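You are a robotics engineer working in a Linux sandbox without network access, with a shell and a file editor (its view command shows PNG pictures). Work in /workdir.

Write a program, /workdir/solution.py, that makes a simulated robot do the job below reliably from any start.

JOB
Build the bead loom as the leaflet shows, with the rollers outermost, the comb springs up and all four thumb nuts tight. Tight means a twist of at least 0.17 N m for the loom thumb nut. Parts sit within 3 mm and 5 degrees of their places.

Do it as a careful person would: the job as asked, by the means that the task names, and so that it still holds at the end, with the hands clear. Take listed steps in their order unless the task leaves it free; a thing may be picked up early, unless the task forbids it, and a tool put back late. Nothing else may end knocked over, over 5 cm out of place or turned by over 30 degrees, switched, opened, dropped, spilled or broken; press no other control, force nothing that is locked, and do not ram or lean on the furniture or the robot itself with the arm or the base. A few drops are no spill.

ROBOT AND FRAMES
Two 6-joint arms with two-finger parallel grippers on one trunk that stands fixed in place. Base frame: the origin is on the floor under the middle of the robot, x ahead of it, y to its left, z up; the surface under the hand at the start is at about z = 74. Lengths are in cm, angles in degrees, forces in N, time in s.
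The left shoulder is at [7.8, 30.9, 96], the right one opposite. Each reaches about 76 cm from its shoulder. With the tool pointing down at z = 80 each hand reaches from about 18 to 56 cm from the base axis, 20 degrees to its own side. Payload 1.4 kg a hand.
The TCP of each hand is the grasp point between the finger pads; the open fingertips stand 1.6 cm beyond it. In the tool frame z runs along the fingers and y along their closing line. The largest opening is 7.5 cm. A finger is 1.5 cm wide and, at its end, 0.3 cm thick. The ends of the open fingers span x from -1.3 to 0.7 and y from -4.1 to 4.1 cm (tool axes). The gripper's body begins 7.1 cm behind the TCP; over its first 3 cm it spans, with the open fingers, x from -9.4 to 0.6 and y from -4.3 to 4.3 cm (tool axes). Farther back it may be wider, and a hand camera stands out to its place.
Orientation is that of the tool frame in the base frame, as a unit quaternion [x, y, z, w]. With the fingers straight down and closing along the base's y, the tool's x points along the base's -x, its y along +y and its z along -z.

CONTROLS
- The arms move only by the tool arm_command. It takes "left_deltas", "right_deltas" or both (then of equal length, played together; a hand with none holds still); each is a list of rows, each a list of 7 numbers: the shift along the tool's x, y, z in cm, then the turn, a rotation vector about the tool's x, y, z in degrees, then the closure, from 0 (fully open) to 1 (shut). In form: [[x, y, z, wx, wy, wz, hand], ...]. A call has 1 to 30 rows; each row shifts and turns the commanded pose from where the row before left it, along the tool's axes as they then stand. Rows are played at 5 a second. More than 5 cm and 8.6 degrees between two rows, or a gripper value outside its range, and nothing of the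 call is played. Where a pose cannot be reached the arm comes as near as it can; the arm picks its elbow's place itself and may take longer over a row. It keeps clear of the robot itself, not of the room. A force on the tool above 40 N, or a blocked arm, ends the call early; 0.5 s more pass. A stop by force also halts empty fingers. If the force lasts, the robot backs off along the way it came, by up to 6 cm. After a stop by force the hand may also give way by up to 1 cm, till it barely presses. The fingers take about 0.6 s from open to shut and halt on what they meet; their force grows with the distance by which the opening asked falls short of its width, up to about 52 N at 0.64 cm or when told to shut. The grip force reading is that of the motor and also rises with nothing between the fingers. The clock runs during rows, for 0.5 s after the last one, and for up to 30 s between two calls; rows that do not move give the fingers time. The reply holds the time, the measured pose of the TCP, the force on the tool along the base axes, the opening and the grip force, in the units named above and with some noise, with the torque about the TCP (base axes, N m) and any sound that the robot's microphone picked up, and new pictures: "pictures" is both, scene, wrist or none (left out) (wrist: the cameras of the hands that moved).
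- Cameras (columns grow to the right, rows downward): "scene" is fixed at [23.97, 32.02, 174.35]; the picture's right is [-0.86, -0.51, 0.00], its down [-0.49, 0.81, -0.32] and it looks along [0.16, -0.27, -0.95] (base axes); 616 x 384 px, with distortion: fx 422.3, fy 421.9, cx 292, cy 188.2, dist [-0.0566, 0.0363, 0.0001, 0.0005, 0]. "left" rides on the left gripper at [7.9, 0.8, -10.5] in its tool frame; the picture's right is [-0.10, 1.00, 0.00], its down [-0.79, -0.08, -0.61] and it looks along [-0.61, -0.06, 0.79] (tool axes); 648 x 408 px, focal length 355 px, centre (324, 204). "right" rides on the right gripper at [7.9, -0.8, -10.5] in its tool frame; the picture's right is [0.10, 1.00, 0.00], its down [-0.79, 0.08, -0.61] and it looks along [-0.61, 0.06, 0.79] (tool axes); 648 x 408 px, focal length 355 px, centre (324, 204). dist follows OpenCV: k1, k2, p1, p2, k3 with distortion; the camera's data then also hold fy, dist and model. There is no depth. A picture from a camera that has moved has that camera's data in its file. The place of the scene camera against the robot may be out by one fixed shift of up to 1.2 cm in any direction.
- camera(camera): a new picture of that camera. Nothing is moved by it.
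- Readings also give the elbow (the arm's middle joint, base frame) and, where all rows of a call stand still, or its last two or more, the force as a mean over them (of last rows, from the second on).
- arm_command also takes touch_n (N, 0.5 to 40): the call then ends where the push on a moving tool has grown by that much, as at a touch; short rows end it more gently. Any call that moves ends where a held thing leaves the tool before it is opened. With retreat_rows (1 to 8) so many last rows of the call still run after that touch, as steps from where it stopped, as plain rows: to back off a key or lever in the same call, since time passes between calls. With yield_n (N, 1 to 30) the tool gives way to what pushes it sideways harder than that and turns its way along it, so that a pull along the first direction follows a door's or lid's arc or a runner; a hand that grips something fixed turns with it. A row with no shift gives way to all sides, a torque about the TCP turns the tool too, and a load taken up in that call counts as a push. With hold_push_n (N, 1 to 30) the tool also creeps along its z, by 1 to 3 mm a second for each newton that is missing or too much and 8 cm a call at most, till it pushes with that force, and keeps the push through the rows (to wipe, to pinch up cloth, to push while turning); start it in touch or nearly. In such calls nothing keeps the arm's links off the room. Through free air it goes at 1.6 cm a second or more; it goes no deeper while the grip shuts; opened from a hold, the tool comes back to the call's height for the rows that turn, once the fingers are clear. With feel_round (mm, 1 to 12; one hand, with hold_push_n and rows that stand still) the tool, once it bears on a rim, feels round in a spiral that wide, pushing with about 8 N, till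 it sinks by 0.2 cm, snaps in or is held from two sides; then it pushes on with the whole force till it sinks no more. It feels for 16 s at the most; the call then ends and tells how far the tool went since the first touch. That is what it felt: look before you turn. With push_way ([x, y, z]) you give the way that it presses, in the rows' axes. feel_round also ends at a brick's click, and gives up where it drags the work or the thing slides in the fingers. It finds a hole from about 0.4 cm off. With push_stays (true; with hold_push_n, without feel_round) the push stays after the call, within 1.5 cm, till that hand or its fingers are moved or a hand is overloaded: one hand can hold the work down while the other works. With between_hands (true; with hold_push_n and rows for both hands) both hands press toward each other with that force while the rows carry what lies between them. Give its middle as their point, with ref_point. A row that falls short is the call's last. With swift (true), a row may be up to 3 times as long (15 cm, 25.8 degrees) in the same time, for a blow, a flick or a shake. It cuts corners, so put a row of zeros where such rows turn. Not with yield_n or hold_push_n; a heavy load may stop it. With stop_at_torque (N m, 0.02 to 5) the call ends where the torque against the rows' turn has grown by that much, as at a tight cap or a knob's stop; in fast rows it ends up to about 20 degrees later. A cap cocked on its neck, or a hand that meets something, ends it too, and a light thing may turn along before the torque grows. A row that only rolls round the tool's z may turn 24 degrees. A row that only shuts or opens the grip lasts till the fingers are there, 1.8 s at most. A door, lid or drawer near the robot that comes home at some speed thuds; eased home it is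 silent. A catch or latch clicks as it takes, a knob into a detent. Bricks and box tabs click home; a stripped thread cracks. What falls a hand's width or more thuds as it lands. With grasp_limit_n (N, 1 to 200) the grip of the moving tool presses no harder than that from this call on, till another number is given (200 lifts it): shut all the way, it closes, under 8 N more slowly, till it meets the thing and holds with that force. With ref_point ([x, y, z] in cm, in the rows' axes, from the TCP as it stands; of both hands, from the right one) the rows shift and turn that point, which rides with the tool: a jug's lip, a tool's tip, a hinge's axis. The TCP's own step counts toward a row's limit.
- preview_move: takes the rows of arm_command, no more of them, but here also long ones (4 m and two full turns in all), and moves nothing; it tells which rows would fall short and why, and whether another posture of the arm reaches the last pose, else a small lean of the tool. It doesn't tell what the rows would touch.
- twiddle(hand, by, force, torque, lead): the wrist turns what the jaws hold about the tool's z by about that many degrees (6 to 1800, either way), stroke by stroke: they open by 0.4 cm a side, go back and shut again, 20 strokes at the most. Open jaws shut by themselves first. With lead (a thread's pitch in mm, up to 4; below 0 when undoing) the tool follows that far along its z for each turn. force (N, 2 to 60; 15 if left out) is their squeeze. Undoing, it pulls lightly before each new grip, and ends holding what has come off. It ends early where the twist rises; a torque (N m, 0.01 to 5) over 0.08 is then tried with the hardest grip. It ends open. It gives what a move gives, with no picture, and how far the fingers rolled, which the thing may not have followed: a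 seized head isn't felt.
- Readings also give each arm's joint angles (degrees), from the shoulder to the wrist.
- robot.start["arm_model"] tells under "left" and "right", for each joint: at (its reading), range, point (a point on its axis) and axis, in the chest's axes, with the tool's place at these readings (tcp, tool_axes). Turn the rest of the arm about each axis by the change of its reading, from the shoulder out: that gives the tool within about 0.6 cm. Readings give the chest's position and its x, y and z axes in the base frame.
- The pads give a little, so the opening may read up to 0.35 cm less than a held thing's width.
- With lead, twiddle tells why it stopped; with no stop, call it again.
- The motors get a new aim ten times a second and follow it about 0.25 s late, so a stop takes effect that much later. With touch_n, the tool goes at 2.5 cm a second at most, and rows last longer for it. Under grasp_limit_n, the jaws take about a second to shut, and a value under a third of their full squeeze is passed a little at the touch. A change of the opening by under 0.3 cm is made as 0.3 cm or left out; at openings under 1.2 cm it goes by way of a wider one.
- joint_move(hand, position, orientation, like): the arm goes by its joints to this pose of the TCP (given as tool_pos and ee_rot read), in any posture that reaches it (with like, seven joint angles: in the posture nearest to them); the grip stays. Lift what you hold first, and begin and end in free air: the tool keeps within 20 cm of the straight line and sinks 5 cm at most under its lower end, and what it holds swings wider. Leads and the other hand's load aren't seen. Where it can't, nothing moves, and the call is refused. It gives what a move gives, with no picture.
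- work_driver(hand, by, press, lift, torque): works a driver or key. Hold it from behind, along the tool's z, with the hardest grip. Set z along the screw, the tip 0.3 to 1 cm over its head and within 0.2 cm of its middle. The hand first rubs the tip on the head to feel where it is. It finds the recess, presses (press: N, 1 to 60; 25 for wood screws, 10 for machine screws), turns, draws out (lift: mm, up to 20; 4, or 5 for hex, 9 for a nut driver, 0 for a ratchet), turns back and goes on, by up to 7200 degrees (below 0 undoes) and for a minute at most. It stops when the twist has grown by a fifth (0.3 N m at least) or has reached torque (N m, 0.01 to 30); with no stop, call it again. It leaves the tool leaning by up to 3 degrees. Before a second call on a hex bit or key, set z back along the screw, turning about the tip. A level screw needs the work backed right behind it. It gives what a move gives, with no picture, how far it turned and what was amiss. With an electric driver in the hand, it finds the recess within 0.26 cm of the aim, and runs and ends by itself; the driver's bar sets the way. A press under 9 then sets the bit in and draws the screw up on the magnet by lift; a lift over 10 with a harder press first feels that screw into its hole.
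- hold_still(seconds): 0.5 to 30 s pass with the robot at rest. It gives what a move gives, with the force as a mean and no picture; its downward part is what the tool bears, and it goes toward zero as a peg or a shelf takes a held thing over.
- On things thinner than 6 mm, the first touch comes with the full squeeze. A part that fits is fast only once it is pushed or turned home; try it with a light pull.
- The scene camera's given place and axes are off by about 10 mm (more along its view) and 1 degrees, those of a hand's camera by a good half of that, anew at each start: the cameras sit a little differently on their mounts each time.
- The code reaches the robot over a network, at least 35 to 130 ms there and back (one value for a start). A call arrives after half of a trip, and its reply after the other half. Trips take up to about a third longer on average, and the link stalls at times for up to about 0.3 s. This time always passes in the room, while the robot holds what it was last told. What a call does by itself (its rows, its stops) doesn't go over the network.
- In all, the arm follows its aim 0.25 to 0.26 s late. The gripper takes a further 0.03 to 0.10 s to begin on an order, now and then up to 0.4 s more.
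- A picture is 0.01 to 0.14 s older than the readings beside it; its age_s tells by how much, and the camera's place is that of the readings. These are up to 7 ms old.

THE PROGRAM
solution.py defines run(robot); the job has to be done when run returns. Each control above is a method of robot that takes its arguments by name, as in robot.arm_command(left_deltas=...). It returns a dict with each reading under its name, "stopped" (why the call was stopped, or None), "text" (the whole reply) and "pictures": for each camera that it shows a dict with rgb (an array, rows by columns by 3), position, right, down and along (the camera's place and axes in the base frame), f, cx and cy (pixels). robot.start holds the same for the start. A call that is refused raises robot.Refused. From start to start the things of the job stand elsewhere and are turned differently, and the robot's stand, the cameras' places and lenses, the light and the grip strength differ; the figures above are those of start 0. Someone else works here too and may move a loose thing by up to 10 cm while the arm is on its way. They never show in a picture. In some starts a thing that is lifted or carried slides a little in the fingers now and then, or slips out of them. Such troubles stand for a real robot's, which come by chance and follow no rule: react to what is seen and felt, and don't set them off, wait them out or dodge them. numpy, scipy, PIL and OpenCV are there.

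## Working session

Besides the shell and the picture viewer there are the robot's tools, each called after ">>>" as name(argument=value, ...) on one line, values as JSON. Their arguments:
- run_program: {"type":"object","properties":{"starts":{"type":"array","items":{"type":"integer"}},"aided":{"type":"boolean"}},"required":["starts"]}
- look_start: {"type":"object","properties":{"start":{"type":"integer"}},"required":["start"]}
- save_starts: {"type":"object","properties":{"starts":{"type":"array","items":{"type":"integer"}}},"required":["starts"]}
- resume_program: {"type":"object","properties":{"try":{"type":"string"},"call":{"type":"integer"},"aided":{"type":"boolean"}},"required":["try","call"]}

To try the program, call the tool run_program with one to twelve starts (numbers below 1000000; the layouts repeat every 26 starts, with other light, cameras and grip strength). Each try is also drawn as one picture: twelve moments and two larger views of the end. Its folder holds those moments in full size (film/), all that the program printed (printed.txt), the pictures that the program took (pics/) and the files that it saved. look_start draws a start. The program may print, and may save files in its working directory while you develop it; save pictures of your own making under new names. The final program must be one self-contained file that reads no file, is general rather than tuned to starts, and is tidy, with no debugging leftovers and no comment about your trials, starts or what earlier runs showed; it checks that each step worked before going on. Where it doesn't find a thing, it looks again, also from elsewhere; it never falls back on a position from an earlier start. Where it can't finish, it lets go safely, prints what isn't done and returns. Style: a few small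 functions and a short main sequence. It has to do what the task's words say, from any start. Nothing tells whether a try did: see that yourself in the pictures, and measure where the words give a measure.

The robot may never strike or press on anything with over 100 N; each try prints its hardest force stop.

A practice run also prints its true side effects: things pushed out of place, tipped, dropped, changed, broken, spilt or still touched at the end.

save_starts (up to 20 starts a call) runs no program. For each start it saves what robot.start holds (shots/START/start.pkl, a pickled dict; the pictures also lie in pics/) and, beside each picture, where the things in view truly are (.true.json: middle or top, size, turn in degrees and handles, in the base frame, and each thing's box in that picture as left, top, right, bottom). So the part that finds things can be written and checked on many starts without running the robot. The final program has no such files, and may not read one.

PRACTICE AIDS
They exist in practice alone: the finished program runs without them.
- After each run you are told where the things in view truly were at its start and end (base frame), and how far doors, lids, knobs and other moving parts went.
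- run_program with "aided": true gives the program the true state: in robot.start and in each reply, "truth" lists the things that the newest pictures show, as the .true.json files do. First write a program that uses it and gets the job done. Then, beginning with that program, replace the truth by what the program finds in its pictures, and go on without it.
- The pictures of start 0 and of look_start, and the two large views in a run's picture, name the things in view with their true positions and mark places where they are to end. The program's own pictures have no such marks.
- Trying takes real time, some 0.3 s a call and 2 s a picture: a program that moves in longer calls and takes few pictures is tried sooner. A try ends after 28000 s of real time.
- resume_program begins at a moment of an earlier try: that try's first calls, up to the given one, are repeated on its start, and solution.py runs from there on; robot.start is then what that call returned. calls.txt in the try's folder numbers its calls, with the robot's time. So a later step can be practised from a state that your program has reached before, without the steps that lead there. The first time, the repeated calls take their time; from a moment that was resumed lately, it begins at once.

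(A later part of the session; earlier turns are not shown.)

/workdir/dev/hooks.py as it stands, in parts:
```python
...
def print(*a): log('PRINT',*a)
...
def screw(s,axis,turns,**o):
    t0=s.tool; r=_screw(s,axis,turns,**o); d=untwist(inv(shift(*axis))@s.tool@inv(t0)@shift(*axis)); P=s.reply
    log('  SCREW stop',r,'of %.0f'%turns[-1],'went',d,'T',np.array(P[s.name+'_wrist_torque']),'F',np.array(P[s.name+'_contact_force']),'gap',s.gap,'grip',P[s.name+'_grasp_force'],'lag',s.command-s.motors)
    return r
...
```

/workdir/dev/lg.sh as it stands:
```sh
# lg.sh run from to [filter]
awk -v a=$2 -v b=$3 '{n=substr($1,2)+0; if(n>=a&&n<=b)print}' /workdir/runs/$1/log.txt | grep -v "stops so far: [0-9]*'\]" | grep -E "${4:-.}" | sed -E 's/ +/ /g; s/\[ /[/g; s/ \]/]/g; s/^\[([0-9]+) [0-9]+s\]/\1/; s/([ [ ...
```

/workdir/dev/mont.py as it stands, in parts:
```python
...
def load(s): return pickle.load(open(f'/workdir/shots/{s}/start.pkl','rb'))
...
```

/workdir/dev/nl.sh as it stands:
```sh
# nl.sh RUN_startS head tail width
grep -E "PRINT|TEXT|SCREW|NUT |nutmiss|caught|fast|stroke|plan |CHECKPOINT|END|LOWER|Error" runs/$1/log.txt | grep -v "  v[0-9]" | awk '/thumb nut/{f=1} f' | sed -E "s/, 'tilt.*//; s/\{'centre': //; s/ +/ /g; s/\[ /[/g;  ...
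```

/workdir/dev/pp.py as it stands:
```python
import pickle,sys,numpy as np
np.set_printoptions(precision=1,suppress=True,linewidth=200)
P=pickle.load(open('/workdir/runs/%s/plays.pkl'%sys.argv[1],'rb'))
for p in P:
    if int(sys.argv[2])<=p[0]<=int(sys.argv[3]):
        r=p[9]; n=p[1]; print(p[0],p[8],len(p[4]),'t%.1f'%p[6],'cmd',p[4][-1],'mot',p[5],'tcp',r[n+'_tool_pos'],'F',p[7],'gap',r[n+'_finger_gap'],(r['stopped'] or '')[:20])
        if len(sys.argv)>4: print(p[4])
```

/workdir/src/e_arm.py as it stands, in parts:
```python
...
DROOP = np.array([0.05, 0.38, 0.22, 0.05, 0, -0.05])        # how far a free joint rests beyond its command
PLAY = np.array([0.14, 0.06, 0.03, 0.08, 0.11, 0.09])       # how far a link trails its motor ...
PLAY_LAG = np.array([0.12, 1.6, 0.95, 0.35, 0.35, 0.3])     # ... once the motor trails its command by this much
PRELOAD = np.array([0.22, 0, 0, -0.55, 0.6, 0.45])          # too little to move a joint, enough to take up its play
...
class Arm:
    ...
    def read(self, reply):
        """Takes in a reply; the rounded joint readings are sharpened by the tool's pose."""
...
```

```bash
cd /workdir; for s in 2 14 19; do echo == $s; grep -E "SCREW|PRINT|TEXT" runs/023_start$s/log.txt | grep -v "stops so" | sed -E 's/ +/ /g; s/\[ /[/g; s/SCREW stop/S/; s/ F \[.*gap/ gap/; s/ lag.*//; s/([ [-])0\./\1./g' | cut -c1-110 | tail -13; done; for s in 5 10; do echo == $s; grep -E "PRINT|TEXT|plan |Error" runs/023_start$s/log.txt | cut -c1-170; done
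```

```text
== 2
[330 702s] S .21 of 2 went [. .01 . -.02 -.02 -.19] T [-.07 -.1 .21] gap 2.24 grip 54.8
[331 704s] S .22 of 2 went [-.04 -.02 -.02 .03 .03 -.33] T [-.07 -.07 .22] gap 2.24 grip 55.1
[332 705s] S .19 of 2 went [.01 .01 .01 . .12 -.13] T [-.1 -.11 .19] gap 2.24 grip 54.7
[333 707s] S .24 of 2 went [-. -.03 -. . -.04 -.28] T [-.08 -.1 .24] gap 2.24 grip 55.1
[334 708s] S .2 of 2 went [.02 .05 -. .03 .02 -.1 ] T [-.07 -.09 .2 ] gap 2.24 grip 54.7
[335 710s] S .21 of 2 went [-.01 -.03 . .02 .04 -.25] T [-.07 -.08 .21] gap 2.24 grip 55.4
[336 711s] S .22 of 2 went [.04 -. .01 .05 .19 -.3 ] T [-.12 -.13 .22] gap 2.24 grip 54.9
[337 713s] S .25 of 2 went [-.03 -.03 -. .02 .06 -.37] T [-.08 -.1 .25] gap 2.24 grip 55.2
[347 732s] S .24 of 210 went [-.11 -.11 -.15 -.01 .09 151.47] T [.03 -.01 .24] gap 2.24 grip 20.9
[355 746s] S .23 of 2 went [.03 .09 -.04 .13 .29 -.76] T [-.11 -.04 .23] gap 2.21 grip 54.5
[356 747s] S .32 of 2 went [.11 .06 .01 .13 .33 -.36] T [-.08 -.1 .32] gap 2.21 grip 55.0
[357 749s] S .33 of 2 went [-.02 -.09 .01 .03 .18 -.53] T [-.08 -.07 .33] gap 2.21 grip 54.4
[361 759s] PRINT The loom is built.
== 14
[293 587s] S .28 of 2 went [-.01 . .01 .02 -.02 -.72] T [. .06 .28] gap 2.28 grip 55.8
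[294 588s] S .27 of 2 went [. .01 -.01 -.06 -. -.74] T [.07 .11 .27] gap 2.28 grip 56.1
[295 590s] S .31 of 2 went [.01 .01 -.01 .01 .01 -.68] T [.02 .02 .31] gap 2.28 grip 55.9
[296 592s] S .26 of 2 went [-. .01 -. -.01 -. -.66] T [. .08 .26] gap 2.28 grip 56.3
[297 593s] S .28 of 2 went [-.01 -.02 -. .04 -.03 -.75] T [.01 .13 .28] gap 2.28 grip 55.9
[298 595s] S .32 of 2 went [.03 .06 .01 -.05 -.01 -.5 ] T [. .07 .32] gap 2.28 grip 56.5
[304 610s] S .08 of 210 went [-.15 -.24 -.28 .21 .48 150.53] T [-.01 -.05 .08] gap 2.25 grip 20.9
[312 628s] TEXT arm_command stopped in row 13 (left hand): the torque grew by the amount asked; the commanded 
[312 628s] S nan of 210 went [.1 -.23 -.23 .32 -.46 -158.63] T [.01 -.01 -.07] gap 2.28 grip 22.1
[322 644s] S .16 of 2 went [.03 .08 -. -.04 -.04 -1.3 ] T [-.01 .02 .16] gap 2.25 grip 56.2
[323 645s] S .33 of 2 went [. . . -.07 -.01 -.64] T [-.01 .04 .33] gap 2.25 grip 56.2
[324 646s] S .31 of 2 went [-.03 -.07 . .03 . -.7 ] T [.02 .02 .31] gap 2.25 grip 55.4
[328 657s] PRINT The loom is built.
== 19
[291 675s] S nan of 210 went [.19 -. -.06 .12 .68 -21.06] T [-.05 -.03 -.12] gap 2.27 grip 24.8
[299 686s] TEXT arm_command None ['left hand out of reach, approached as far as the arm can: row 1 (row 1: joi
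[300 686s] PRINT thumb nut: the fingers missed the thumb nut
[314 717s] TEXT arm_command stopped in row 4 (left hand): the torque grew by the amount asked; the commanded p
[314 717s] S nan of 210 went [.06 .01 -.02 .23 .46 -8.1 ] T [.02 -.04 -.26] gap 2.27 grip 22.9
[324 730s] S .22 of 2 went [-.02 -.09 -.07 .06 -. -1.31] T [-.05 -.07 .22] gap 2.27 grip 50.2
[325 732s] S .23 of 2 went [-.02 .1 -.01 -.02 -. -.76] T [-.05 -.03 .23] gap 2.27 grip 49.8
[326 734s] S .23 of 2 went [-.01 -.12 -.02 .04 -.03 -.92] T [-.07 -.04 .23] gap 2.27 grip 50.1
[327 735s] S .23 of 2 went [.01 .13 .01 .01 -.06 -.71] T [-.02 -.03 .23] gap 2.27 grip 50.4
[328 737s] S .24 of 2 went [-.01 -.07 -.01 .02 .02 -1.1 ] T [-.05 -.04 .24] gap 2.27 grip 49.9
[329 738s] S .3 of 2 went [-. -. . .01 .05 -.9 ] T [-.03 -.04 .3 ] gap 2.27 grip 50.0
[330 740s] S .3 of 2 went [-.01 .02 . .03 .02 -.78] T [-.02 -.03 .3 ] gap 2.27 grip 50.2
[334 750s] PRINT The loom is built.
== 5
[72 195s]   plan cheek left seat 2 cost 0.0 w 1.4 pick [34.97 42.35 80.1 ] [-0.  0. -1.] put z [ 0. -0. -1.]
[120 270s]   plan cap left seat 2 cost 0.0 w 2.3 pick [48.66 16.52 75.93] [ 0. -0. -1.] put z [ 0. -0. -1.]
[153 325s]   plan thumb nut right seat 2 cost 0.0 w 2.4 pick [ 47.7  -15.18  75.89] [ 0.  0. -1.] put z [ 0.  0. -1.]
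[196 419s] PRINT thumb nut: the thumb nut is not in its place
[203 433s]   plan thumb nut left seat 2 cost 0.4 w 2.4 pick [36.44  3.87 78.31] [-0.  0. -1.] put z [ 0.  0. -1.]
[207 450s] PRINT thumb nut: the thumb nut is not where it was
[221 491s]   plan thumb nut left seat 2 cost 1.3 w 2.4 pick [33.82  5.76 78.31] [-0.  0. -1.] put z [ 0. -0. -1.]
[226 507s] PRINT thumb nut: the thumb nut is not where it was
    if TROUBLES[0]>=TROUBLES[1]: raise SystemError('too many troubles')
SystemError: too many troubles
== 10
[64 166s]   plan cheek left seat 0 cost 2.4 w 6.8 pick [35.58 45.53 80.12] [ 0.38 -0.01 -0.92] put z [ 0.38  0.   -0.92]
[167 293s]   plan cap left seat 0 cost 4.1 w 6.8 pick [57.48 31.88 76.26] [ 0.38 -0.05 -0.92] put z [ 0.38  0.   -0.92]
[214 361s]   plan thumb nut right seat 0 cost 4.0 w 2.4 pick [ 52.25 -27.62  76.09] [ 0.14 -0.48 -0.87] put z [ 0.17  0.47 -0.87]
[337 590s] TEXT arm_command stopped in row 4 (left hand): the torque grew by the amount asked; the commanded pose is now the measured one ['stopped in row 4 (left hand): 
    if CALLS[0]>=MAXCALLS[0]: raise SystemError('call cap')
SystemError: call cap
```

```bash
cd /workdir; cat /tmp/dry.txt | grep -E "FAILED|\[|Error"; wc -l /tmp/dry.txt; W=170 bash dev/lg.sh 023_start5 176 226 | grep -vE "settle in|patch (RACK|TRAY)" | sed -E "s/, 'tilt.*//" | head -70; python3 dev/sv.py 023_start5 1 2 - 0p >/dev/null 2>&1; cat dev/sv.py
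```

```text
26 /tmp/dry.txt
176 bear h .65 xy [-.18 -.07] [-.62 .83 .17] F [-.2 .4 -.5]
177 bear h .50 xy [-.16 -.06] [-.66 .91 .11] F [-.9 -1.4 8.3]
178 press h .49 xy [-.22 .01] [-.38 .72 .26] F [2.1 2.5 15.9]
179 v53 NUT n46 e0.98 c0.99 at [31.55 -1.92 83.29] d [. . .01] [-. -.01 -.]
179 v53 FRAME n176 e0.95 c1.00 at [35.94 10.76 74.02] d [-.04 .05 .02] [.07 .14 -.01]
179 nutmiss [-.1 -.11 .05] perp .12 tilt [-.4 .63] truth [32.1, -2.1, 83.4]
179 START_THREAD
180 SCREW stop .05 of 70 went [.04 .11 -.03 .51 .15 -69.96] T [-.02 .05 .05] F [3.4 2. 1.6] gap 2.26 grip 58.0 lag [-.43 -.95 .84 -1.04 -.58 -.77]
182 v54 NUT n46 e1.00 c0.99 at [31.55 -1.8 83.26] d [-.01 -. -.01] [-. .01 .]
182 v54 FRAME n262 e0.97 c1.00 at [35.97 10.73 73.97] d [.03 -.03 -.03] [-.01 -.01 -.02]
182 nutmiss [-.1 .03 .06] perp .07 tilt [.96 .4] truth [32.0, -1.9, 83.4]
182 caught True
182 LET_GO
186 v55 FRAME n329 e0.99 c0.98 at [36.02 10.65 74.] d [.05 -.08 -.] [-.02 -.05 -.07]
186 v55 NUT n78 e0.36 c0.78 at [31.66 -1.9 82.52] d [-.02 .01 -.13] [-.1 -.11 .]
188 v56 FRAME n286 e0.98 c1.00 at [36.07 10.63 74.1] d [.05 -.02 .1] [.03 -.02 -.07]
188 v56 NUT n87 e0.32 c0.90 at [31.64 -1.91 83.42] d [-.07 .02 .68] [.11 -.17 -.01]
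190 v57 FRAME n376 e0.99 c0.99 at [36.16 10.58 74.02] d [.09 -.05 .02] [-.08 .05 -.12]
190 v57 NUT n84 e0.58 c0.97 at [31.78 -1.87 82.99] d [-.01 .09 .3] [-.49 -.11 -.01]
192 v58 FRAME n302 e0.96 c1.00 at [36.17 10.6 74.12] d [.01 .02 .12] [.09 -. .02]
192 v58 NUT n87 e0.43 c0.95 at [31.71 -1.98 83.56] d [-.09 -.02 .81] [-.24 -.3 .]
196 v59 FRAME n206 e0.96 c1.00 at [36.15 10.65 74.01] d [-.02 .05 .01] [-.02 -.03 .05]
196 v59 NUT n84 e0.67 c0.99 at [31.78 -1.92 82.94] d [-.01 -.02 .27] [.09 -.24 .01]
196 TROUBLE in put the thumb nut is not in its place
196 PRINT thumb nut: the thumb nut is not in its place
196 CHECKPOINT trouble real 607 cpu 37
196 RECOVER
201 v60 FRAME n304 e0.95 c0.98 at [35.95 10.7 74.02] d [-.2 .05 .02] [-. -.03 .19]
203 v61 patch NUT 775 n0 e0.00 c0.00 [. . . . . .]
203 v61 patch NUT 775 n43 e0.70 c1.00 [36.44 3.87 76.91 .02 -.01 131.77]
203 v61 TRAY n58 e0.10 c0.42 at [27.26 -17.26 74.] d [-.08 -.3 -.] [-. . -.53]
203 v61 TRAY n64 e0.05 c0.17 at [34.69 -8.77 74.] d [.22 -.18 .] [-. -. .22]
203 PLAN_NEXT
203 plan thumb nut left seat 2 cost .4 w 2.4 pick [36.44 3.87 78.31] [-. . -1.] put z [. . -1.]
203 TAKE
207 v62 NUT n74 e0.19 c0.00 at [36.5 3.86 76.92] d [.06 -.02 .01] [.01 -. -.]
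207 v62 NUT n74 e0.20 c0.00 at [36.48 3.8 77.03] d [.05 -.07 .12] [.13 -.05 -.01]
207 TROUBLE in take the thumb nut is not where it was
207 PRINT thumb nut: the thumb nut is not where it was
207 CHECKPOINT trouble real 642 cpu 40
207 RECOVER
212 v63 FRAME n309 e0.95 c1.00 at [35.93 10.66 74.03] d [-.02 -.04 .03] [.01 -.01 -.09]
214 v64 patch NUT 767 n14 e0.21 c1.00 [36.05 -10.36 74.7 . -. -18.46]
214 v64 TRAY n113 e0.51 c0.66 at [30.51 -15.76 74.01] d [. -.02 .] [-. -. .01]
214 v64 TRAY n139 e0.41 c0.54 at [30.69 -26.58 74.] d [.04 .17 .] [. -. .39]
216 v65 patch NUT 1085 n0 e0.00 c0.00 [. . . . . .]
216 v65 patch NUT 1085 n46 e0.48 c1.00 [36.98 -3.64 76.9 . -.01 -140.6]
221 v67 patch NUT 805 n0 e0.00 c0.00 [. . . . . .]
221 v67 patch NUT 805 n22 e1.00 c1.00 [33.82 5.76 76.91 .01 -.01 151.5]
221 PLAN_NEXT
221 plan thumb nut left seat 2 cost 1.3 w 2.4 pick [33.82 5.76 78.31] [-. . -1.] put z [. -. -1.]
221 TAKE
226 v68 NUT n74 e0.04 c0.00 at [33.8 5.82 76.91] d [-.02 .06 .] [-. . -.01]
226 v68 NUT n74 e0.05 c0.00 at [33.8 5.83 76.92] d [-.02 .06 .01] [.02 .04 -.01]
226 TROUBLE in take the thumb nut is not where it was
226 PRINT thumb nut: the thumb nut is not where it was
226 CHECKPOINT trouble real 710 cpu 45
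226 Traceback (most recent call last):
226 END real 710 cpu 45
# sv.py run sc cols crop|- n[p][h]...
exec(open('/workdir/dev/lib.py').read())
d=glob.glob('/workdir/runs/'+sys.argv[1]+'*')[0]; sc=int(sys.argv[2]); crop=None if sys.argv[4]=='-' else list(map(int,sys.argv[4].split(',')))
montage([shown(d,int(a.strip('ph')),sc,crop,'p' in a,'h' in a) for a in sys.argv[5:]],int(sys.argv[3]))
```

```bash
cd /workdir; python3 dev/sv.py 023_start5 3 3 250,130,400,280 53p 54p 55p 56p 57p 59p; W=170 bash dev/lg.sh 023_start5 164 176 | grep -vE "patch (RACK|TRAY)" | sed -E "s/, 'tilt.*//" | tail -16; python3 dev/pp.py 023_start5 179 185 | cut -c1-190
```

```text
167 PUT
169 v50 NUT n46 e0.98 c0.99 at [31.79 -1.97 85.76] d [-. -.01 -.01] [-.01 -.01 .]
169 v50 FRAME n202 e0.96 c1.00 at [36.04 10.66 74.] d [.03 -.01 -.] [.05 .13 -.26]
169 nutmiss [.07 -.07 2.53] perp 1.20 tilt [.3 -.12] truth [32.2, -2.0, 85.9]
171 v51 NUT n46 e0.98 c0.99 at [31.72 -1.92 84.37] d [-. . -.] [-.02 -. .]
171 v51 FRAME n187 e0.96 c1.00 at [35.96 10.71 74.] d [-.08 .05 .] [.05 .15 .1]
171 nutmiss [.06 -.06 1.14] perp .56 tilt [.17 -.08] truth [32.2, -2.0, 84.5]
173 settle in 2 miss [.12 .05 -.04 -.24 -.01 -.05]
174 v52 NUT n46 e0.98 c0.99 at [31.75 -1.77 84.01] d [-. . .] [-.02 -. .]
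174 v52 FRAME n188 e0.98 c1.00 at [35.99 10.71 74.] d [.03 . -.] [.04 .12 .02]
174 nutmiss [.05 .09 .78] perp .50 tilt [.3 .11] truth [32.2, -1.9, 84.2]
174 settle in 0 miss [.66 .31 -.07 -.25 -.09 .]
174 LOWER off [.05 .09 1.36] [.3 .11 -.]
174 rest h 1.36 xy [.05 .09] [.3 .11 -.] F [-.6 -.3 .1]
175 sink h .75 xy [-.08 -.13] [-.5 .78 -.11] F [-.2 -1.2 -.3]
176 bear h .65 xy [-.18 -.07] [-.62 .83 .17] F [-.2 .4 -.5]
179 rest 2 t374.5 cmd [49.8 39.  82.6 59.3  0.6 26.5] mot [49.6 39.2 82.8 60.   0.1 26. ] tcp [31.98, -2.41, 84.68] F [1.4, -0.2, 2.6] gap 2.26 
180 screw 17 t379.4 cmd [ 42.   36.9  86.1  56.5   0.1 -38. ] mot [ 42.4  37.8  85.2  57.6   0.7 -37.2] tcp [32.3, -2.12, 84.54] F [3.4, 2.0, 1.6] gap 2.26 
182 rest 2 t381.1 cmd [ 42.8  37.5  85.   57.1   1.3 -36.7] mot [ 42.7  37.9  85.2  57.7   0.8 -37.2] tcp [32.12, -1.94, 84.56] F [-0.2, -0.6, -0.6] gap 2.26 
183 set_gap 4 t382.8 cmd [ 42.8  37.5  84.9  57.1   1.3 -36.8] mot [ 42.7  37.9  85.2  57.6   0.8 -37.1] tcp [32.13, -1.94, 84.57] F [-0.1, -0.3, -0.4] gap 3.74 
184 follow 9 t385.2 cmd [ 41.9  33.9  80.2  64.5   0.7 -36.2] mot [ 42.1  36.   81.4  63.2   0.8 -37. ] tcp [32.44, -2.23, 87.42] F [0.0, 0.3, -1.4] gap 3.74 
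185 follow 16 t389.0 cmd [ 47.8   1.3 115.5  40.7  -0.8  -5.5] mot [ 47.7   1.4 115.5  42.1  -0.7  -5.7] tcp [27.2, -6.37, 92.65] F [-1.0, 0.2, -0.6] gap 3.74 
```

View /workdir/view/a.png

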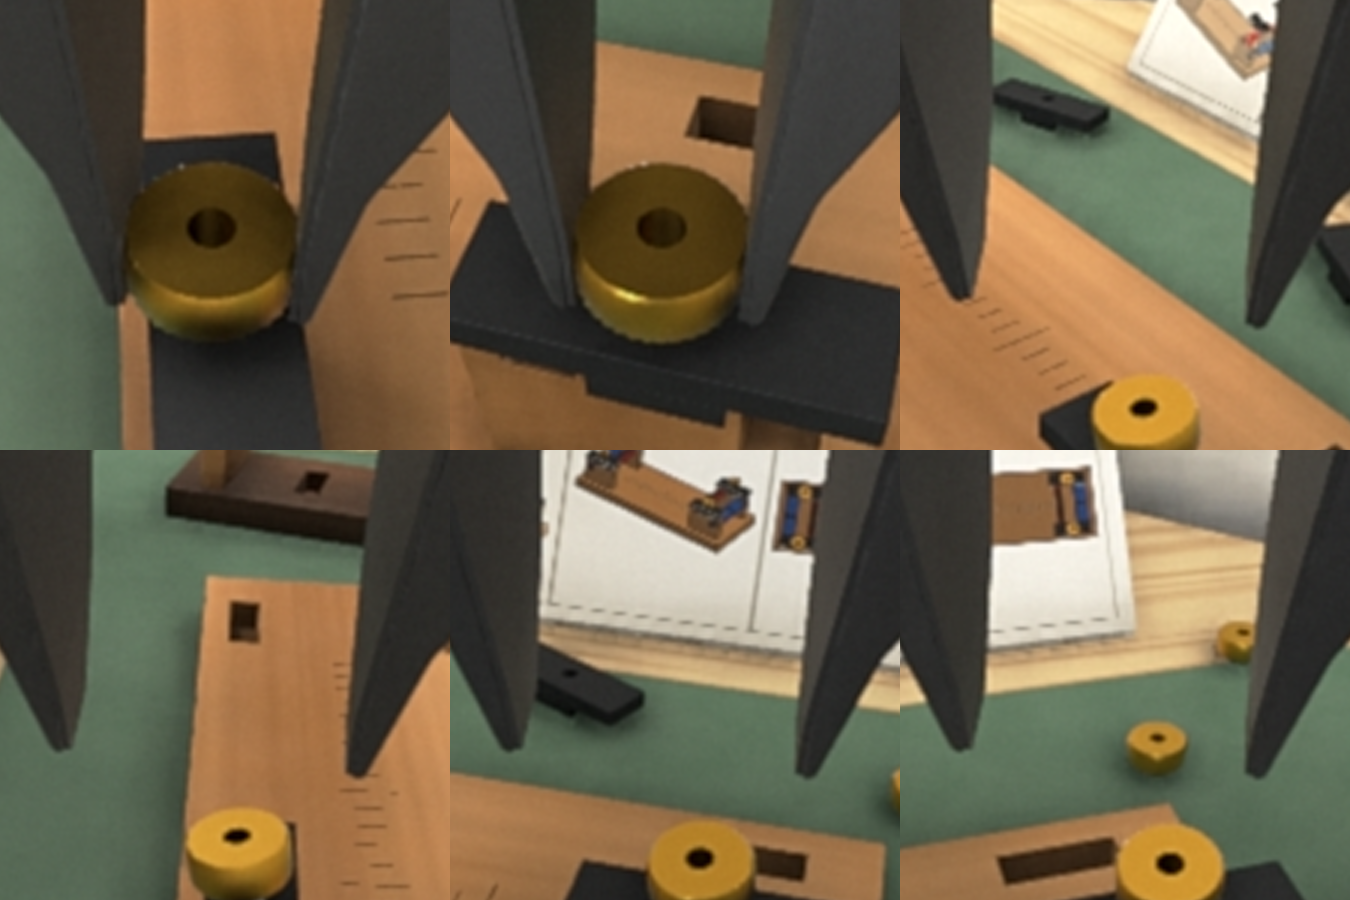

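```bash
cd /workdir; f(){ W=250 bash dev/lg.sh $1 $2 $3 "SCREW|NUT \[|PRINT" | sed -E "s/SCREW stop/S/; s/went \[[^]]* ([^] ]+) ?\]/\1/; s/ gap [^ ]* grip [^ ]*//; s/, 'tilt.*//; s/truth \{'centre': //; s/NUT \[[^ ]* [^ ]* ([^ ]*) [^]]*\]/N \1/"; }; f 023_start14 272 326; echo; f 023_start2 305 326 | head; f 023_start2 336 358; echo; f 023_start10 322 380 | head -24
```

```text
273 N .11 [51.7, 19.6, 82.7], 'yaw': -58.0
277 S .18 of 210 150.6 T [-.1 .03 .18] F [5. -.3 1.2] lag [-.38 -.93 .93 1.18 .6 -1.41]
280 N .06 [51.7, 19.6, 82.7], 'yaw': 93.0
285 S .18 of 2 -1.13 T [-.06 .08 .18] F [-.5 -.1 .3] lag [-.1 .6 -.72 -1.08 1.18 -1.8]
286 S .2 of 2 -1.16 T [-.01 .07 .2] F [-1. .8 -.3] lag [-.05 .63 -.77 -1.03 .37 -1.85]
287 S .2 of 2 -1.26 T [.04 .09 .2] F [-2. .4 .5] lag [-.04 .61 -.77 -1.04 .22 -1.8]
288 S .21 of 2 -1.07 T [.02 .12 .21] F [-1.5 .7 .1] lag [-.04 .62 -.75 -1.09 .26 -1.98]
289 S .25 of 2 -1.03 T [.02 .09 .25] F [-1.8 .9 .3] lag [-.07 .65 -.8 -1.06 .3 -1.95]
290 S .26 of 2 -1.17 T [.04 .13 .26] F [-1.1 .6 -.4] lag [.01 .64 -.82 -1.03 .19 -2.]
291 S .23 of 2 -.75 T [.05 .08 .23] F [-1.1 .6 .1] lag [-.09 .6 -.7 -1.19 .28 -2.19]
292 S .3 of 2 -.87 T [. .08 .3] F [-1.5 .7 -.3] lag [-.05 .62 -.79 -1.1 .28 -2.16]
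293 S .28 of 2 -.72 T [. .06 .28] F [-.7 .5 .] lag [-.04 .65 -.8 -1.13 .24 -2.33]
294 S .27 of 2 -.74 T [.07 .11 .27] F [-1.9 -.3 .3] lag [-.06 .62 -.79 -1.1 .29 -2.27]
295 S .31 of 2 -.68 T [.02 .02 .31] F [-1.9 .2 .4] lag [-.05 .59 -.72 -1.18 .25 -2.35]
296 S .26 of 2 -.66 T [. .08 .26] F [-1.7 1. -.6] lag [-.06 .64 -.81 -1.13 .26 -2.36]
297 S .28 of 2 -.75 T [.01 .13 .28] F [-1.1 .7 .2] lag [-.03 .64 -.81 -1.12 .21 -2.34]
298 S .32 of 2 -.5 T [. .07 .32] F [-2.9 .1 -.5] lag [-.09 .63 -.76 -1.17 .29 -2.44]
302 N .08 [51.7, 19.6, 82.7], 'yaw': 81.0
304 S .08 of 210 150.53 T [-.01 -.05 .08] F [3.5 -.1 1.] lag [-.26 -1.14 .81 1.44 -.9 -1.45]
307 N .07 [51.7, 19.6, 82.7], 'yaw': 78.0
312 S nan of 210 -158.63 T [.01 -.01 -.07] F [1.8 1.3 1.3] lag [-.05 -.38 -.22 -.05 . .05]
316 N .03 [51.7, 19.6, 82.7], 'yaw': 79.0
322 S .16 of 2 -1.3 T [-.01 .02 .16] F [-.5 .9 -.6] lag [-.1 .61 -.74 -.98 .26 -1.62]
323 S .33 of 2 -.64 T [-.01 .04 .33] F [. .2 .2] lag [-.06 .63 -.76 -1.1 .31 -2.38]
324 S .31 of 2 -.7 T [.02 .02 .31] F [-1.9 .9 -.1] lag [. .63 -.76 -1.15 .24 -2.45]

305 S .21 of 2 -.12 T [-.1 -.11 .21] F [-3.6 1. 3.7] lag [-.15 1.44 -.49 .4 .66 -2.68]
306 S .25 of 2 -.33 T [-.15 -.08 .25] F [-2. .4 4.2] lag [-.09 1.68 -.83 .68 .63 -2.58]
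307 S .21 of 2 -.45 T [-.08 -.1 .21] F [-2.7 .6 4.2] lag [.01 1.76 -.94 .77 .64 -2.68]
308 S .22 of 2 -.11 T [-.06 -.04 .22] F [-2.7 1.2 4.1] lag [-.18 1.68 -.8 .68 .63 -2.62]
309 S .3 of 2 -.36 T [-.08 -.09 .3] F [-3.4 1.6 2.] lag [-.1 1.55 -.59 .49 .65 -2.54]
313 N .08 [35.7, 12.5, 82.7], 'yaw': -53.0
316 S nan of 210 -136.7 T [.02 -.01 .02] F [.1 -1.1 .6] lag [-.05 -.38 -.22 -.05 . .05]
319 N .02 [35.7, 12.5, 82.7], 'yaw': -53.0
324 S .11 of 2 -.78 T [-.05 -.08 .11] F [-.8 .5 1.9] lag [-.07 1.67 -.94 .96 .57 -2.21]
325 S .24 of 2 -.36 T [-.07 -.04 .24] F [-1.9 1.6 3.2] lag [-.05 1.79 -1. 1.02 .56 -2.66]
336 S .22 of 2 -.3 T [-.12 -.13 .22] F [-1.7 .6 2.8] lag [-.06 1.61 -.71 .67 .64 -2.69]
337 S .25 of 2 -.37 T [-.08 -.1 .25] F [-1.5 1.2 2.9] lag [-.02 1.8 -1.01 .91 .63 -2.71]
341 N .02 [35.7, 12.5, 82.7], 'yaw': -57.0
347 S .24 of 210 151.47 T [.03 -.01 .24] F [.7 -1.7 1.9] lag [-.2 -1.27 1.18 -.62 .32 -2.44]
350 N .06 [35.7, 12.5, 82.7], 'yaw': -57.0
355 S .23 of 2 -.76 T [-.11 -.04 .23] F [-2.7 .6 1.5] lag [-.11 1.47 -.64 .74 .61 -2.14]
356 S .32 of 2 -.36 T [-.08 -.1 .32] F [-2.8 1. 2.4] lag [-.12 1.4 -.42 .5 .63 -2.52]
357 S .33 of 2 -.53 T [-.08 -.07 .33] F [-1.7 .6 1.8] lag [.01 1.64 -.74 .75 .67 -2.62]

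322 N .39 [51.8, 1.6, 83.0], 'yaw': -73.0
328 S .02 of 120 -119.97 T [.07 -.05 .02] F [-4.6 1.5 2.] lag [.43 2.47 -.87 2.09 -.34 -.78]
331 N .38 [51.8, 1.7, 83.0], 'yaw': 166.0
337 S nan of 120 -11.82 T [-.07 -.05 -.03] F [-2.4 2.2 -.8] lag [-.05 -.38 -.22 -.05 . .05]
341 N .37 [51.7, 1.6, 83.0], 'yaw': 157.0
347 S .06 of 2 -2.1 T [.07 .03 .06] F [4.4 -2.2 3.3] lag [-.01 -1.14 1.56 -.69 -2.04 -1.]
348 S .06 of 2 -1.93 T [.05 -.08 .06] F [1.1 -.5 .3] lag [.02 -.78 .88 -.17 -2.13 -1.24]
349 S .05 of 2 -1.93 T [. -.01 .05] F [4.2 -2.7 2.9] lag [.3 -1.18 1.66 -.6 -2.1 -1.01]
352 N .34 [51.7, 1.6, 83.0], 'yaw': 152.0
358 S .09 of 120 -119.62 T [-.09 -.06 .09] F [-4.6 2.2 2.1] lag [.38 2.86 -1.54 2.46 -.23 -1.17]
362 N .33 [51.7, 1.6, 83.0], 'yaw': 34.0
368 S .06 of 120 -119.4 T [. -.05 .06] F [-4.2 2.4 2.] lag [.44 1.95 .23 1.16 -.28 -1.47]
371 N .32 [51.7, 1.6, 82.9], 'yaw': -83.0
377 S .03 of 120 -119.95 T [-.09 -.03 .03] F [-4.6 1.7 1.4] lag [.45 2.32 -.62 2.14 .16 -1.02]
```

```bash
cd /workdir; W=330 bash dev/lg.sh 023_start19 291 301 "TEXT|stroke|settle|NUT \[" | cut -c1-300;  python3 dev/pp.py 023_start19 291 300 | cut -c1-200; grep -h "at its end" runs/0{1[5-9],2}*/log.txt | sed -E 's/.*(row [0-9]+: joint[^"]*)/\1/' | cut -c1-150
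```

```text
291 TEXT arm_command stopped in row 4 (left hand): the torque grew by the amount asked; the commanded pose is now the measured one ['stopped in row 4 (left hand): the torque grew by the amount asked; the commanded pose is now the measured one']
294 NUT [-.02 -.01 .05 -.07 -.33] truth {'centre': [42.6, 26.6, 82.7], 'yaw': -24.0, 'tilt': 0, 'foot_top_z': [82.0, 83.4]}
298 settle in 4 miss [-2.83 -1.97 4.39 -.94 -.34 -17.31]
299 TEXT arm_command None ['left hand out of reach, approached as far as the arm can: row 1 (row 1: joint 6 at its end (1 is at the shoulder); short by .2 cm and 4.0 degrees)']
291 screw 17 t675.4 cmd [ -10.4   22.   110.7   43.3   -4.5 -100.2] mot [  2.3  28.2 101.8  48.1  -1.6  76.4] tcp [43.03, 26.72, 84.17] F [2.7, 0.4, 3.0] gap 2.27 stopped in row 4 (le
292 set_gap 4 t677.0 cmd [  2.4  27.8 101.6  47.5  -1.   76.9] mot [  2.5  28.1 102.2  47.8  -1.6  80.1] tcp [43.19, 26.86, 84.1] F [1.6, 0.6, 1.0] gap 3.86 
293 follow 11 t679.8 cmd [  2.9  24.8 109.   43.7  -2.4  97. ] mot [  2.8  23.3 109.6  44.3  -2.3 101.1] tcp [42.71, 26.77, 84.21] F [-0.2, 0.2, 1.1] gap 3.86 
294 rest 2 t680.8 cmd [  2.8  22.8 109.4  43.8  -1.7 101.7] mot [  2.7  23.1 110.1  44.1  -2.2 105.1] tcp [42.8, 26.87, 84.09] F [2.0, 0.3, 0.7] gap 3.86 
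295 pulse 2 t681.9 cmd [  2.7  22.8 109.8  43.5  -1.5 104.9] mot [  2.4  23.1 110.5  43.9  -1.9 108.3] tcp [42.83, 26.8, 83.92] F [1.8, -0.6, 0.6] gap 3.86 
296 pulse 2 t682.9 cmd [  2.4  22.7 110.2  43.3  -1.3 108.1] mot [  2.2  23.1 110.8  43.7  -1.6 111.2] tcp [42.89, 26.86, 83.76] F [1.7, 1.2, 0.6] gap 3.86 
297 pulse 2 t683.9 cmd [  2.2  22.7 110.5  43.2  -0.9 111. ] mot [  1.9  22.9 110.9  43.6  -1.2 114.2] tcp [43.14, 26.9, 83.87] F [1.9, 0.1, 0.7] gap 3.86 
298 pulse 2 t684.9 cmd [  1.9  22.5 110.6  43.1  -0.5 114. ] mot [  1.9  22.9 111.2  43.6  -0.8 116.7] tcp [43.1, 27.07, 83.72] F [2.8, -0.1, 0.3] gap 3.86 
300 set_gap 4 t686.5 cmd [  2.   22.5 111.   43.1  -0.3 117.3] mot [  1.9  22.9 111.3  43.5  -0.8 116.8] tcp [43.1, 27.03, 83.65] F [0.9, -0.7, -0.3] gap 3.86 
row 1: joint 4 at its end (1 is at the shoulder); short by 0.7 cm and 2.0 degrees)']
row 1: joint 4 at its end (1 is at the shoulder); short by 0.3 cm and 5.0 degrees)']
row 1: joint 6 at its end (1 is at the shoulder); short by 0.2 cm and 4.0 degrees)']
```

```bash
cd /workdir; W=130 bash dev/lg.sh 023_start10 80 167 "settle|LOWER| h |PUT|LET" | head -50; python3 dev/pp.py 023_start10 92 100 | cut -c1-120
```

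```text
91 settle in 8 miss [3.04 -.19 -.51 -.7 .08 .05]
101 settle in 8 miss [-1.22 .33 -.74 -.97 .42 -.27]
110 settle in 8 miss [-1.21 3.88 -.22 -.55 -.31 .12]
120 settle in 8 miss [-7. 2.61 -2. .18 1.44 -.15]
121 LOWER off [.43 -.21 2.16] [-.19 -1.5 .2]
121 rest h 2.16 xy [.43 -.21] [-.19 -1.5 .2] F [2.9 -2.2 .1]
122 sink h 1.41 xy [.26 -.06] [.25 -.84 .22] F [-.8 .4 3.9]
123 bear h 1.40 xy [.41 .06] [.28 -.98 .41] F [-3.8 2.4 2.4]
124 bear h 1.30 xy [.25 -.06] [.37 -.8 .25] F [-3.7 2.3 9.2]
126 rest h 1.42 xy [.28 -.11] [.25 -.94 .17] F [1.6 -2.4 .8]
136 settle in 8 miss [-.57 1.45 .84 -.08 .45 -.01]
143 settle in 6 miss [.15 .85 .1 -.25 .67 .17]
152 settle in 7 miss [-.07 -.11 .18 -.05 .51 -.18]
153 settle in 0 miss [.62 -.21 .11 -.01 .51 -.13]
153 LOWER off [.19 -.07 1.83] [.01 -.57 .1]
153 rest h 1.83 xy [.19 -.07] [.01 -.57 .1] F [-1.5 .4 -1.]
154 sink h 1.28 xy [-.03 -.06] [.35 -.09 -.04] F [-.7 .8 1.7]
155 bear h 1.29 xy [.03 -.05] [.42 -.27 -.] F [-.2 .3 .4]
156 bear h -.00 xy [.01 .08] [.69 .3 .11] F [.3 -.3 7.8]
157 press h -.10 xy [-.18 -.06] [.72 .45 -.1] F [.6 -.7 13.5]
158 press h -.23 xy [-.19 -.09] [.53 .3 -.19] F [-.5 1.3 17.1]
159 press h -.23 xy [-.18 -.1] [.5 .28 -.13] F [-.4 1.3 17.4]
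160 press h -.51 xy [-.31 .28] [.7 .81 .04] F [. -.8 22.6]
161 press h -.51 xy [-.32 .29] [.7 .8 .04] F [.3 .6 22.4]
163 rest h .03 xy [.05 -.04] [.16 .09 .14] F [1.6 -.6 1.8]
163 LET_GO
93 rest 2 t211.0 cmd [-32.2  59.6  50.1  51.7  11.1  31.3] mot [-32.3  59.9  50.4  52.3  10.5  30.8] tcp [51.72, 2.12, 8
94 pulse 2 t212.1 cmd [-32.2  59.6  50.2  51.5  10.9  31.2] mot [-32.3  59.9  50.5  52.1  10.4  31. ] tcp [51.7, 2.01, 8
95 pulse 2 t213.1 cmd [-32.3  59.6  50.3  51.4  11.1  31.4] mot [-32.4  60.   50.3  51.7  10.7  30.9] tcp [51.88, 1.89, 
96 pulse 2 t214.0 cmd [-32.4  59.7  50.1  51.4  11.4  31.3] mot [-32.5  60.1  50.2  52.   10.9  30.9] tcp [51.79, 1.91, 
97 pulse 2 t215.0 cmd [-32.5  59.8  50.   51.5  11.6  31.3] mot [-32.4  60.7  50.1  52.4  11.2  30.9] tcp [51.67, 2.18, 
98 pulse 2 t216.0 cmd [-32.3  60.   49.8  51.7  11.3  31.3] mot [-32.4  60.4  49.9  52.4  10.6  30.9] tcp [51.66, 1.94, 
99 pulse 2 t216.9 cmd [-32.4  60.   49.7  51.8  11.3  31.3] mot [-32.5  60.5  49.6  52.4  11.3  30.9] tcp [51.85, 2.02, 
100 pulse 2 t218.0 cmd [-32.5  60.1  49.4  52.   11.7  31.3] mot [-32.5  60.5  49.3  52.7  11.2  31. ] tcp [51.85, 1.99,
```

```bash
cd /workdir; cat > dev/pst.py <<'E'
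exec(open('/workdir/dev/lib.py').read())
rows=[]
for f in sorted(sum([glob.glob('/workdir/runs/%s_*/plays.pkl'%r) for r in sys.argv[1:]],[])):
    P=pickle.load(open(f,'rb'))
    for p in P:
        if p[8]!='pulse': continue
        ang=lambda c,m:m-PLAY*np.clip((c-m+DROOP)/PLAY_LAG,-1,1)
        a0=ang(p[2],p[3]); C=p[4]; ch=(C[1]-(a0-DROOP)-PRELOAD)/.7; kick=C[0]-(a0-DROOP)
        rows.append((f,p[0],a0,ch,kick,ang(C[1],p[5])-a0))
A,CH,K,D=(np.array([r[i] for r in rows]) for i in (2,3,4,5))
if __name__=='__main__':
  for lo,hi in((0,40),(40,55),(55,90)):
    s=(A[:,1]>=lo)&(A[:,1]<hi); print('j2',lo,hi,s.sum())
    for j in range(6):
        out=[]
        for sg in(-1,1):
            m=s&(CH[:,j]*sg>.02); out.append('n%3d ask %.2f got %.2f sd %.2f'%(m.sum(),(CH[m,j]*sg).mean(),(D[m,j]*sg).mean(),(D[m,j]-CH[m,j]).std()))
        m=s&(abs(CH[:,j])<=.02); print('  j%d'%(j+1),*out,'| idle %.2f sd %.2f'%(D[m,j].mean(),D[m,j].std()),sep='  ')
  for r in rows:
    if '023_start10' in r[0] and 94<=r[1]<=108: print(r[1],'ask',r[3],'kick',r[4].round(1),'got',r[5])
E
python3 dev/pst.py 020 023 | sed -E 's/([ [-])0\./\1./g'
```

```text
j2 0 40 183
  j1  n 17 ask .19 got .29 sd .16  n 41 ask .21 got .21 sd .21  | idle -.02 sd .11
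  j2  n 47 ask .28 got .29 sd .23  n113 ask .50 got .50 sd .30  | idle -.01 sd .02
  j3  n  8 ask .23 got .10 sd .47  n  0 ask nan got nan sd nan  | idle -.00 sd .03
  j4  n 74 ask .36 got .46 sd .30  n 70 ask .26 got .26 sd .15  | idle -.02 sd .06
  j5  n 54 ask .22 got .23 sd .10  n 94 ask .21 got .25 sd .14  | idle -.01 sd .04
  j6  n 87 ask .25 got .06 sd .85  n 50 ask .15 got .21 sd .17  | idle .01 sd .06
j2 40 55 199
  j1  n 14 ask .28 got .33 sd .15  n 36 ask .23 got .29 sd .22  | idle -.00 sd .10
  j2  n 61 ask .26 got .27 sd .22  n 90 ask .38 got .38 sd .30  | idle .00 sd .03
  j3  n  4 ask .42 got .41 sd .11  n  1 ask .30 got .71 sd .00  | idle -.01 sd .05
  j4  n 80 ask .31 got .41 sd .28  n 80 ask .26 got .25 sd .19  | idle -.01 sd .06
  j5  n 61 ask .20 got .20 sd .10  n107 ask .21 got .22 sd .10  | idle -.00 sd .02
  j6  n 75 ask .19 got .17 sd .09  n 78 ask .14 got .14 sd .09  | idle -.01 sd .03
j2 55 90 543
  j1  n 37 ask .29 got .41 sd .25  n 52 ask .21 got .31 sd .34  | idle .00 sd .11
  j2  n171 ask .29 got .39 sd .45  n238 ask .34 got .43 sd .53  | idle -.00 sd .05
  j3  n 13 ask .52 got .56 sd .82  n 25 ask .41 got -.22 sd 3.09  | idle .02 sd .40
  j4  n216 ask .35 got .46 sd .89  n239 ask .27 got .33 sd .31  | idle -.07 sd .22
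  j5  n215 ask .26 got .27 sd .13  n248 ask .23 got .25 sd .15  | idle .01 sd .04
  j6  n173 ask .14 got .14 sd .12  n166 ask .12 got .12 sd .17  | idle .01 sd .04
94 ask [-.    .18  .   -.31 -.12  .08] kick [ .2  2.9  .  -2.1 -1.7  1.4] got [-.11 -.05  .1  -.19 -.11  .28]
95 ask [-.    .19  .   -.2   .26 -.16] kick [ .2  3.2  .  -2.   2.  -1.8] got [-.12  .12 -.19 -.41  .35 -.14]
96 ask [-.    .17  .    .36  .2  -.  ] kick [.2 3.2 .  2.2 1.7 .4] got [-.08  .08 -.08  .31  .15 -.01]
97 ask [-.    .14  .    .11  .25 -.  ] kick [.2 3.3 .  1.6 1.9 .4] got [ .2   .64 -.16  .4   .33 -.02]
98 ask [-.   -.43  .   -.17 -.57 -.  ] kick [ .2 -4.   .  -1.7 -2.9  .4] got [-.14 -.24 -.15  .03 -.67  .04]
99 ask [-.   -.11  .   -.08  .44 -.  ] kick [ .2 -3.6  .  -1.8  2.3  .4] got [-.06  .03 -.31  .01  .83 -.04]
100 ask [-.    .    .    .15 -.24  .06] kick [ .2  .   .   1.7 -1.9  1.1] got [ .07 -.01 -.3   .29 -.18  .11]
101 ask [-.    .15  .    .1  -.2  -.  ] kick [ .2  3.   .   1.6 -1.9  .4] got [-.01  .04 -.05  .03 -.12  .04]
103 ask [-.    .16  .    .12 -.65 -.13] kick [ .2  3.2  .   1.7 -3.1 -1.7] got [-.16  .39  .07  .21 -.78 -.1 ]
104 ask [-.   -.24  .   -.16  .5  -.06] kick [ .2 -4.   .  -2.1  2.3 -1.6] got [ .2  -.01 -.19  .03  .64 -.03]
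105 ask [-.   -.15  .    .   -.6   .09] kick [ .2 -4.1  .  -.5 -2.8  1.1] got [-.13 -.19  .21 -.11 -.63  .09]
106 ask [-.    .    .   -.09  .31 -.12] kick [ .2  .   .  -2.2  1.8 -1.8] got [-.07 -.04  .06 -.37  .39 -.17]
107 ask [-.    .    .    .23  .07 -.  ] kick [.2 .  .  1.9 1.1 .4] got [ .17  .11 -.19  .14 -.02  .03]
108 ask [-.   -.07  .    .24 -.3  -.  ] kick [ .2 -3.9  .   2.  -2.   .4] got [ .11 -.04 -.09  .38 -.26 -.04]/workdir/dev/pst.py:17: RuntimeWarning: Mean of empty slice.
  m=s&(CH[:,j]*sg>.02); out.append('n%3d ask %.2f got %.2f sd %.2f'%(m.sum(),(CH[m,j]*sg).mean(),(D[m,j]*sg).mean(),(D[m,j]-CH[m,j]).std()))
numpy/_core/_methods.py:144: RuntimeWarning: invalid value encountered in scalar divide
  ret = ret.dtype.type(ret / rcount)
numpy/_core/_methods.py:222: RuntimeWarning: Degrees of freedom <= 0 for slice
  ret = _var(a, axis=axis, dtype=dtype, out=out, ddof=ddof,
numpy/_core/_methods.py:180: RuntimeWarning: invalid value encountered in divide
  arrmean = um.true_divide(arrmean, div, out=arrmean,
numpy/_core/_methods.py:214: RuntimeWarning: invalid value encountered in scalar divide
  ret = ret.dtype.type(ret / rcount)
```

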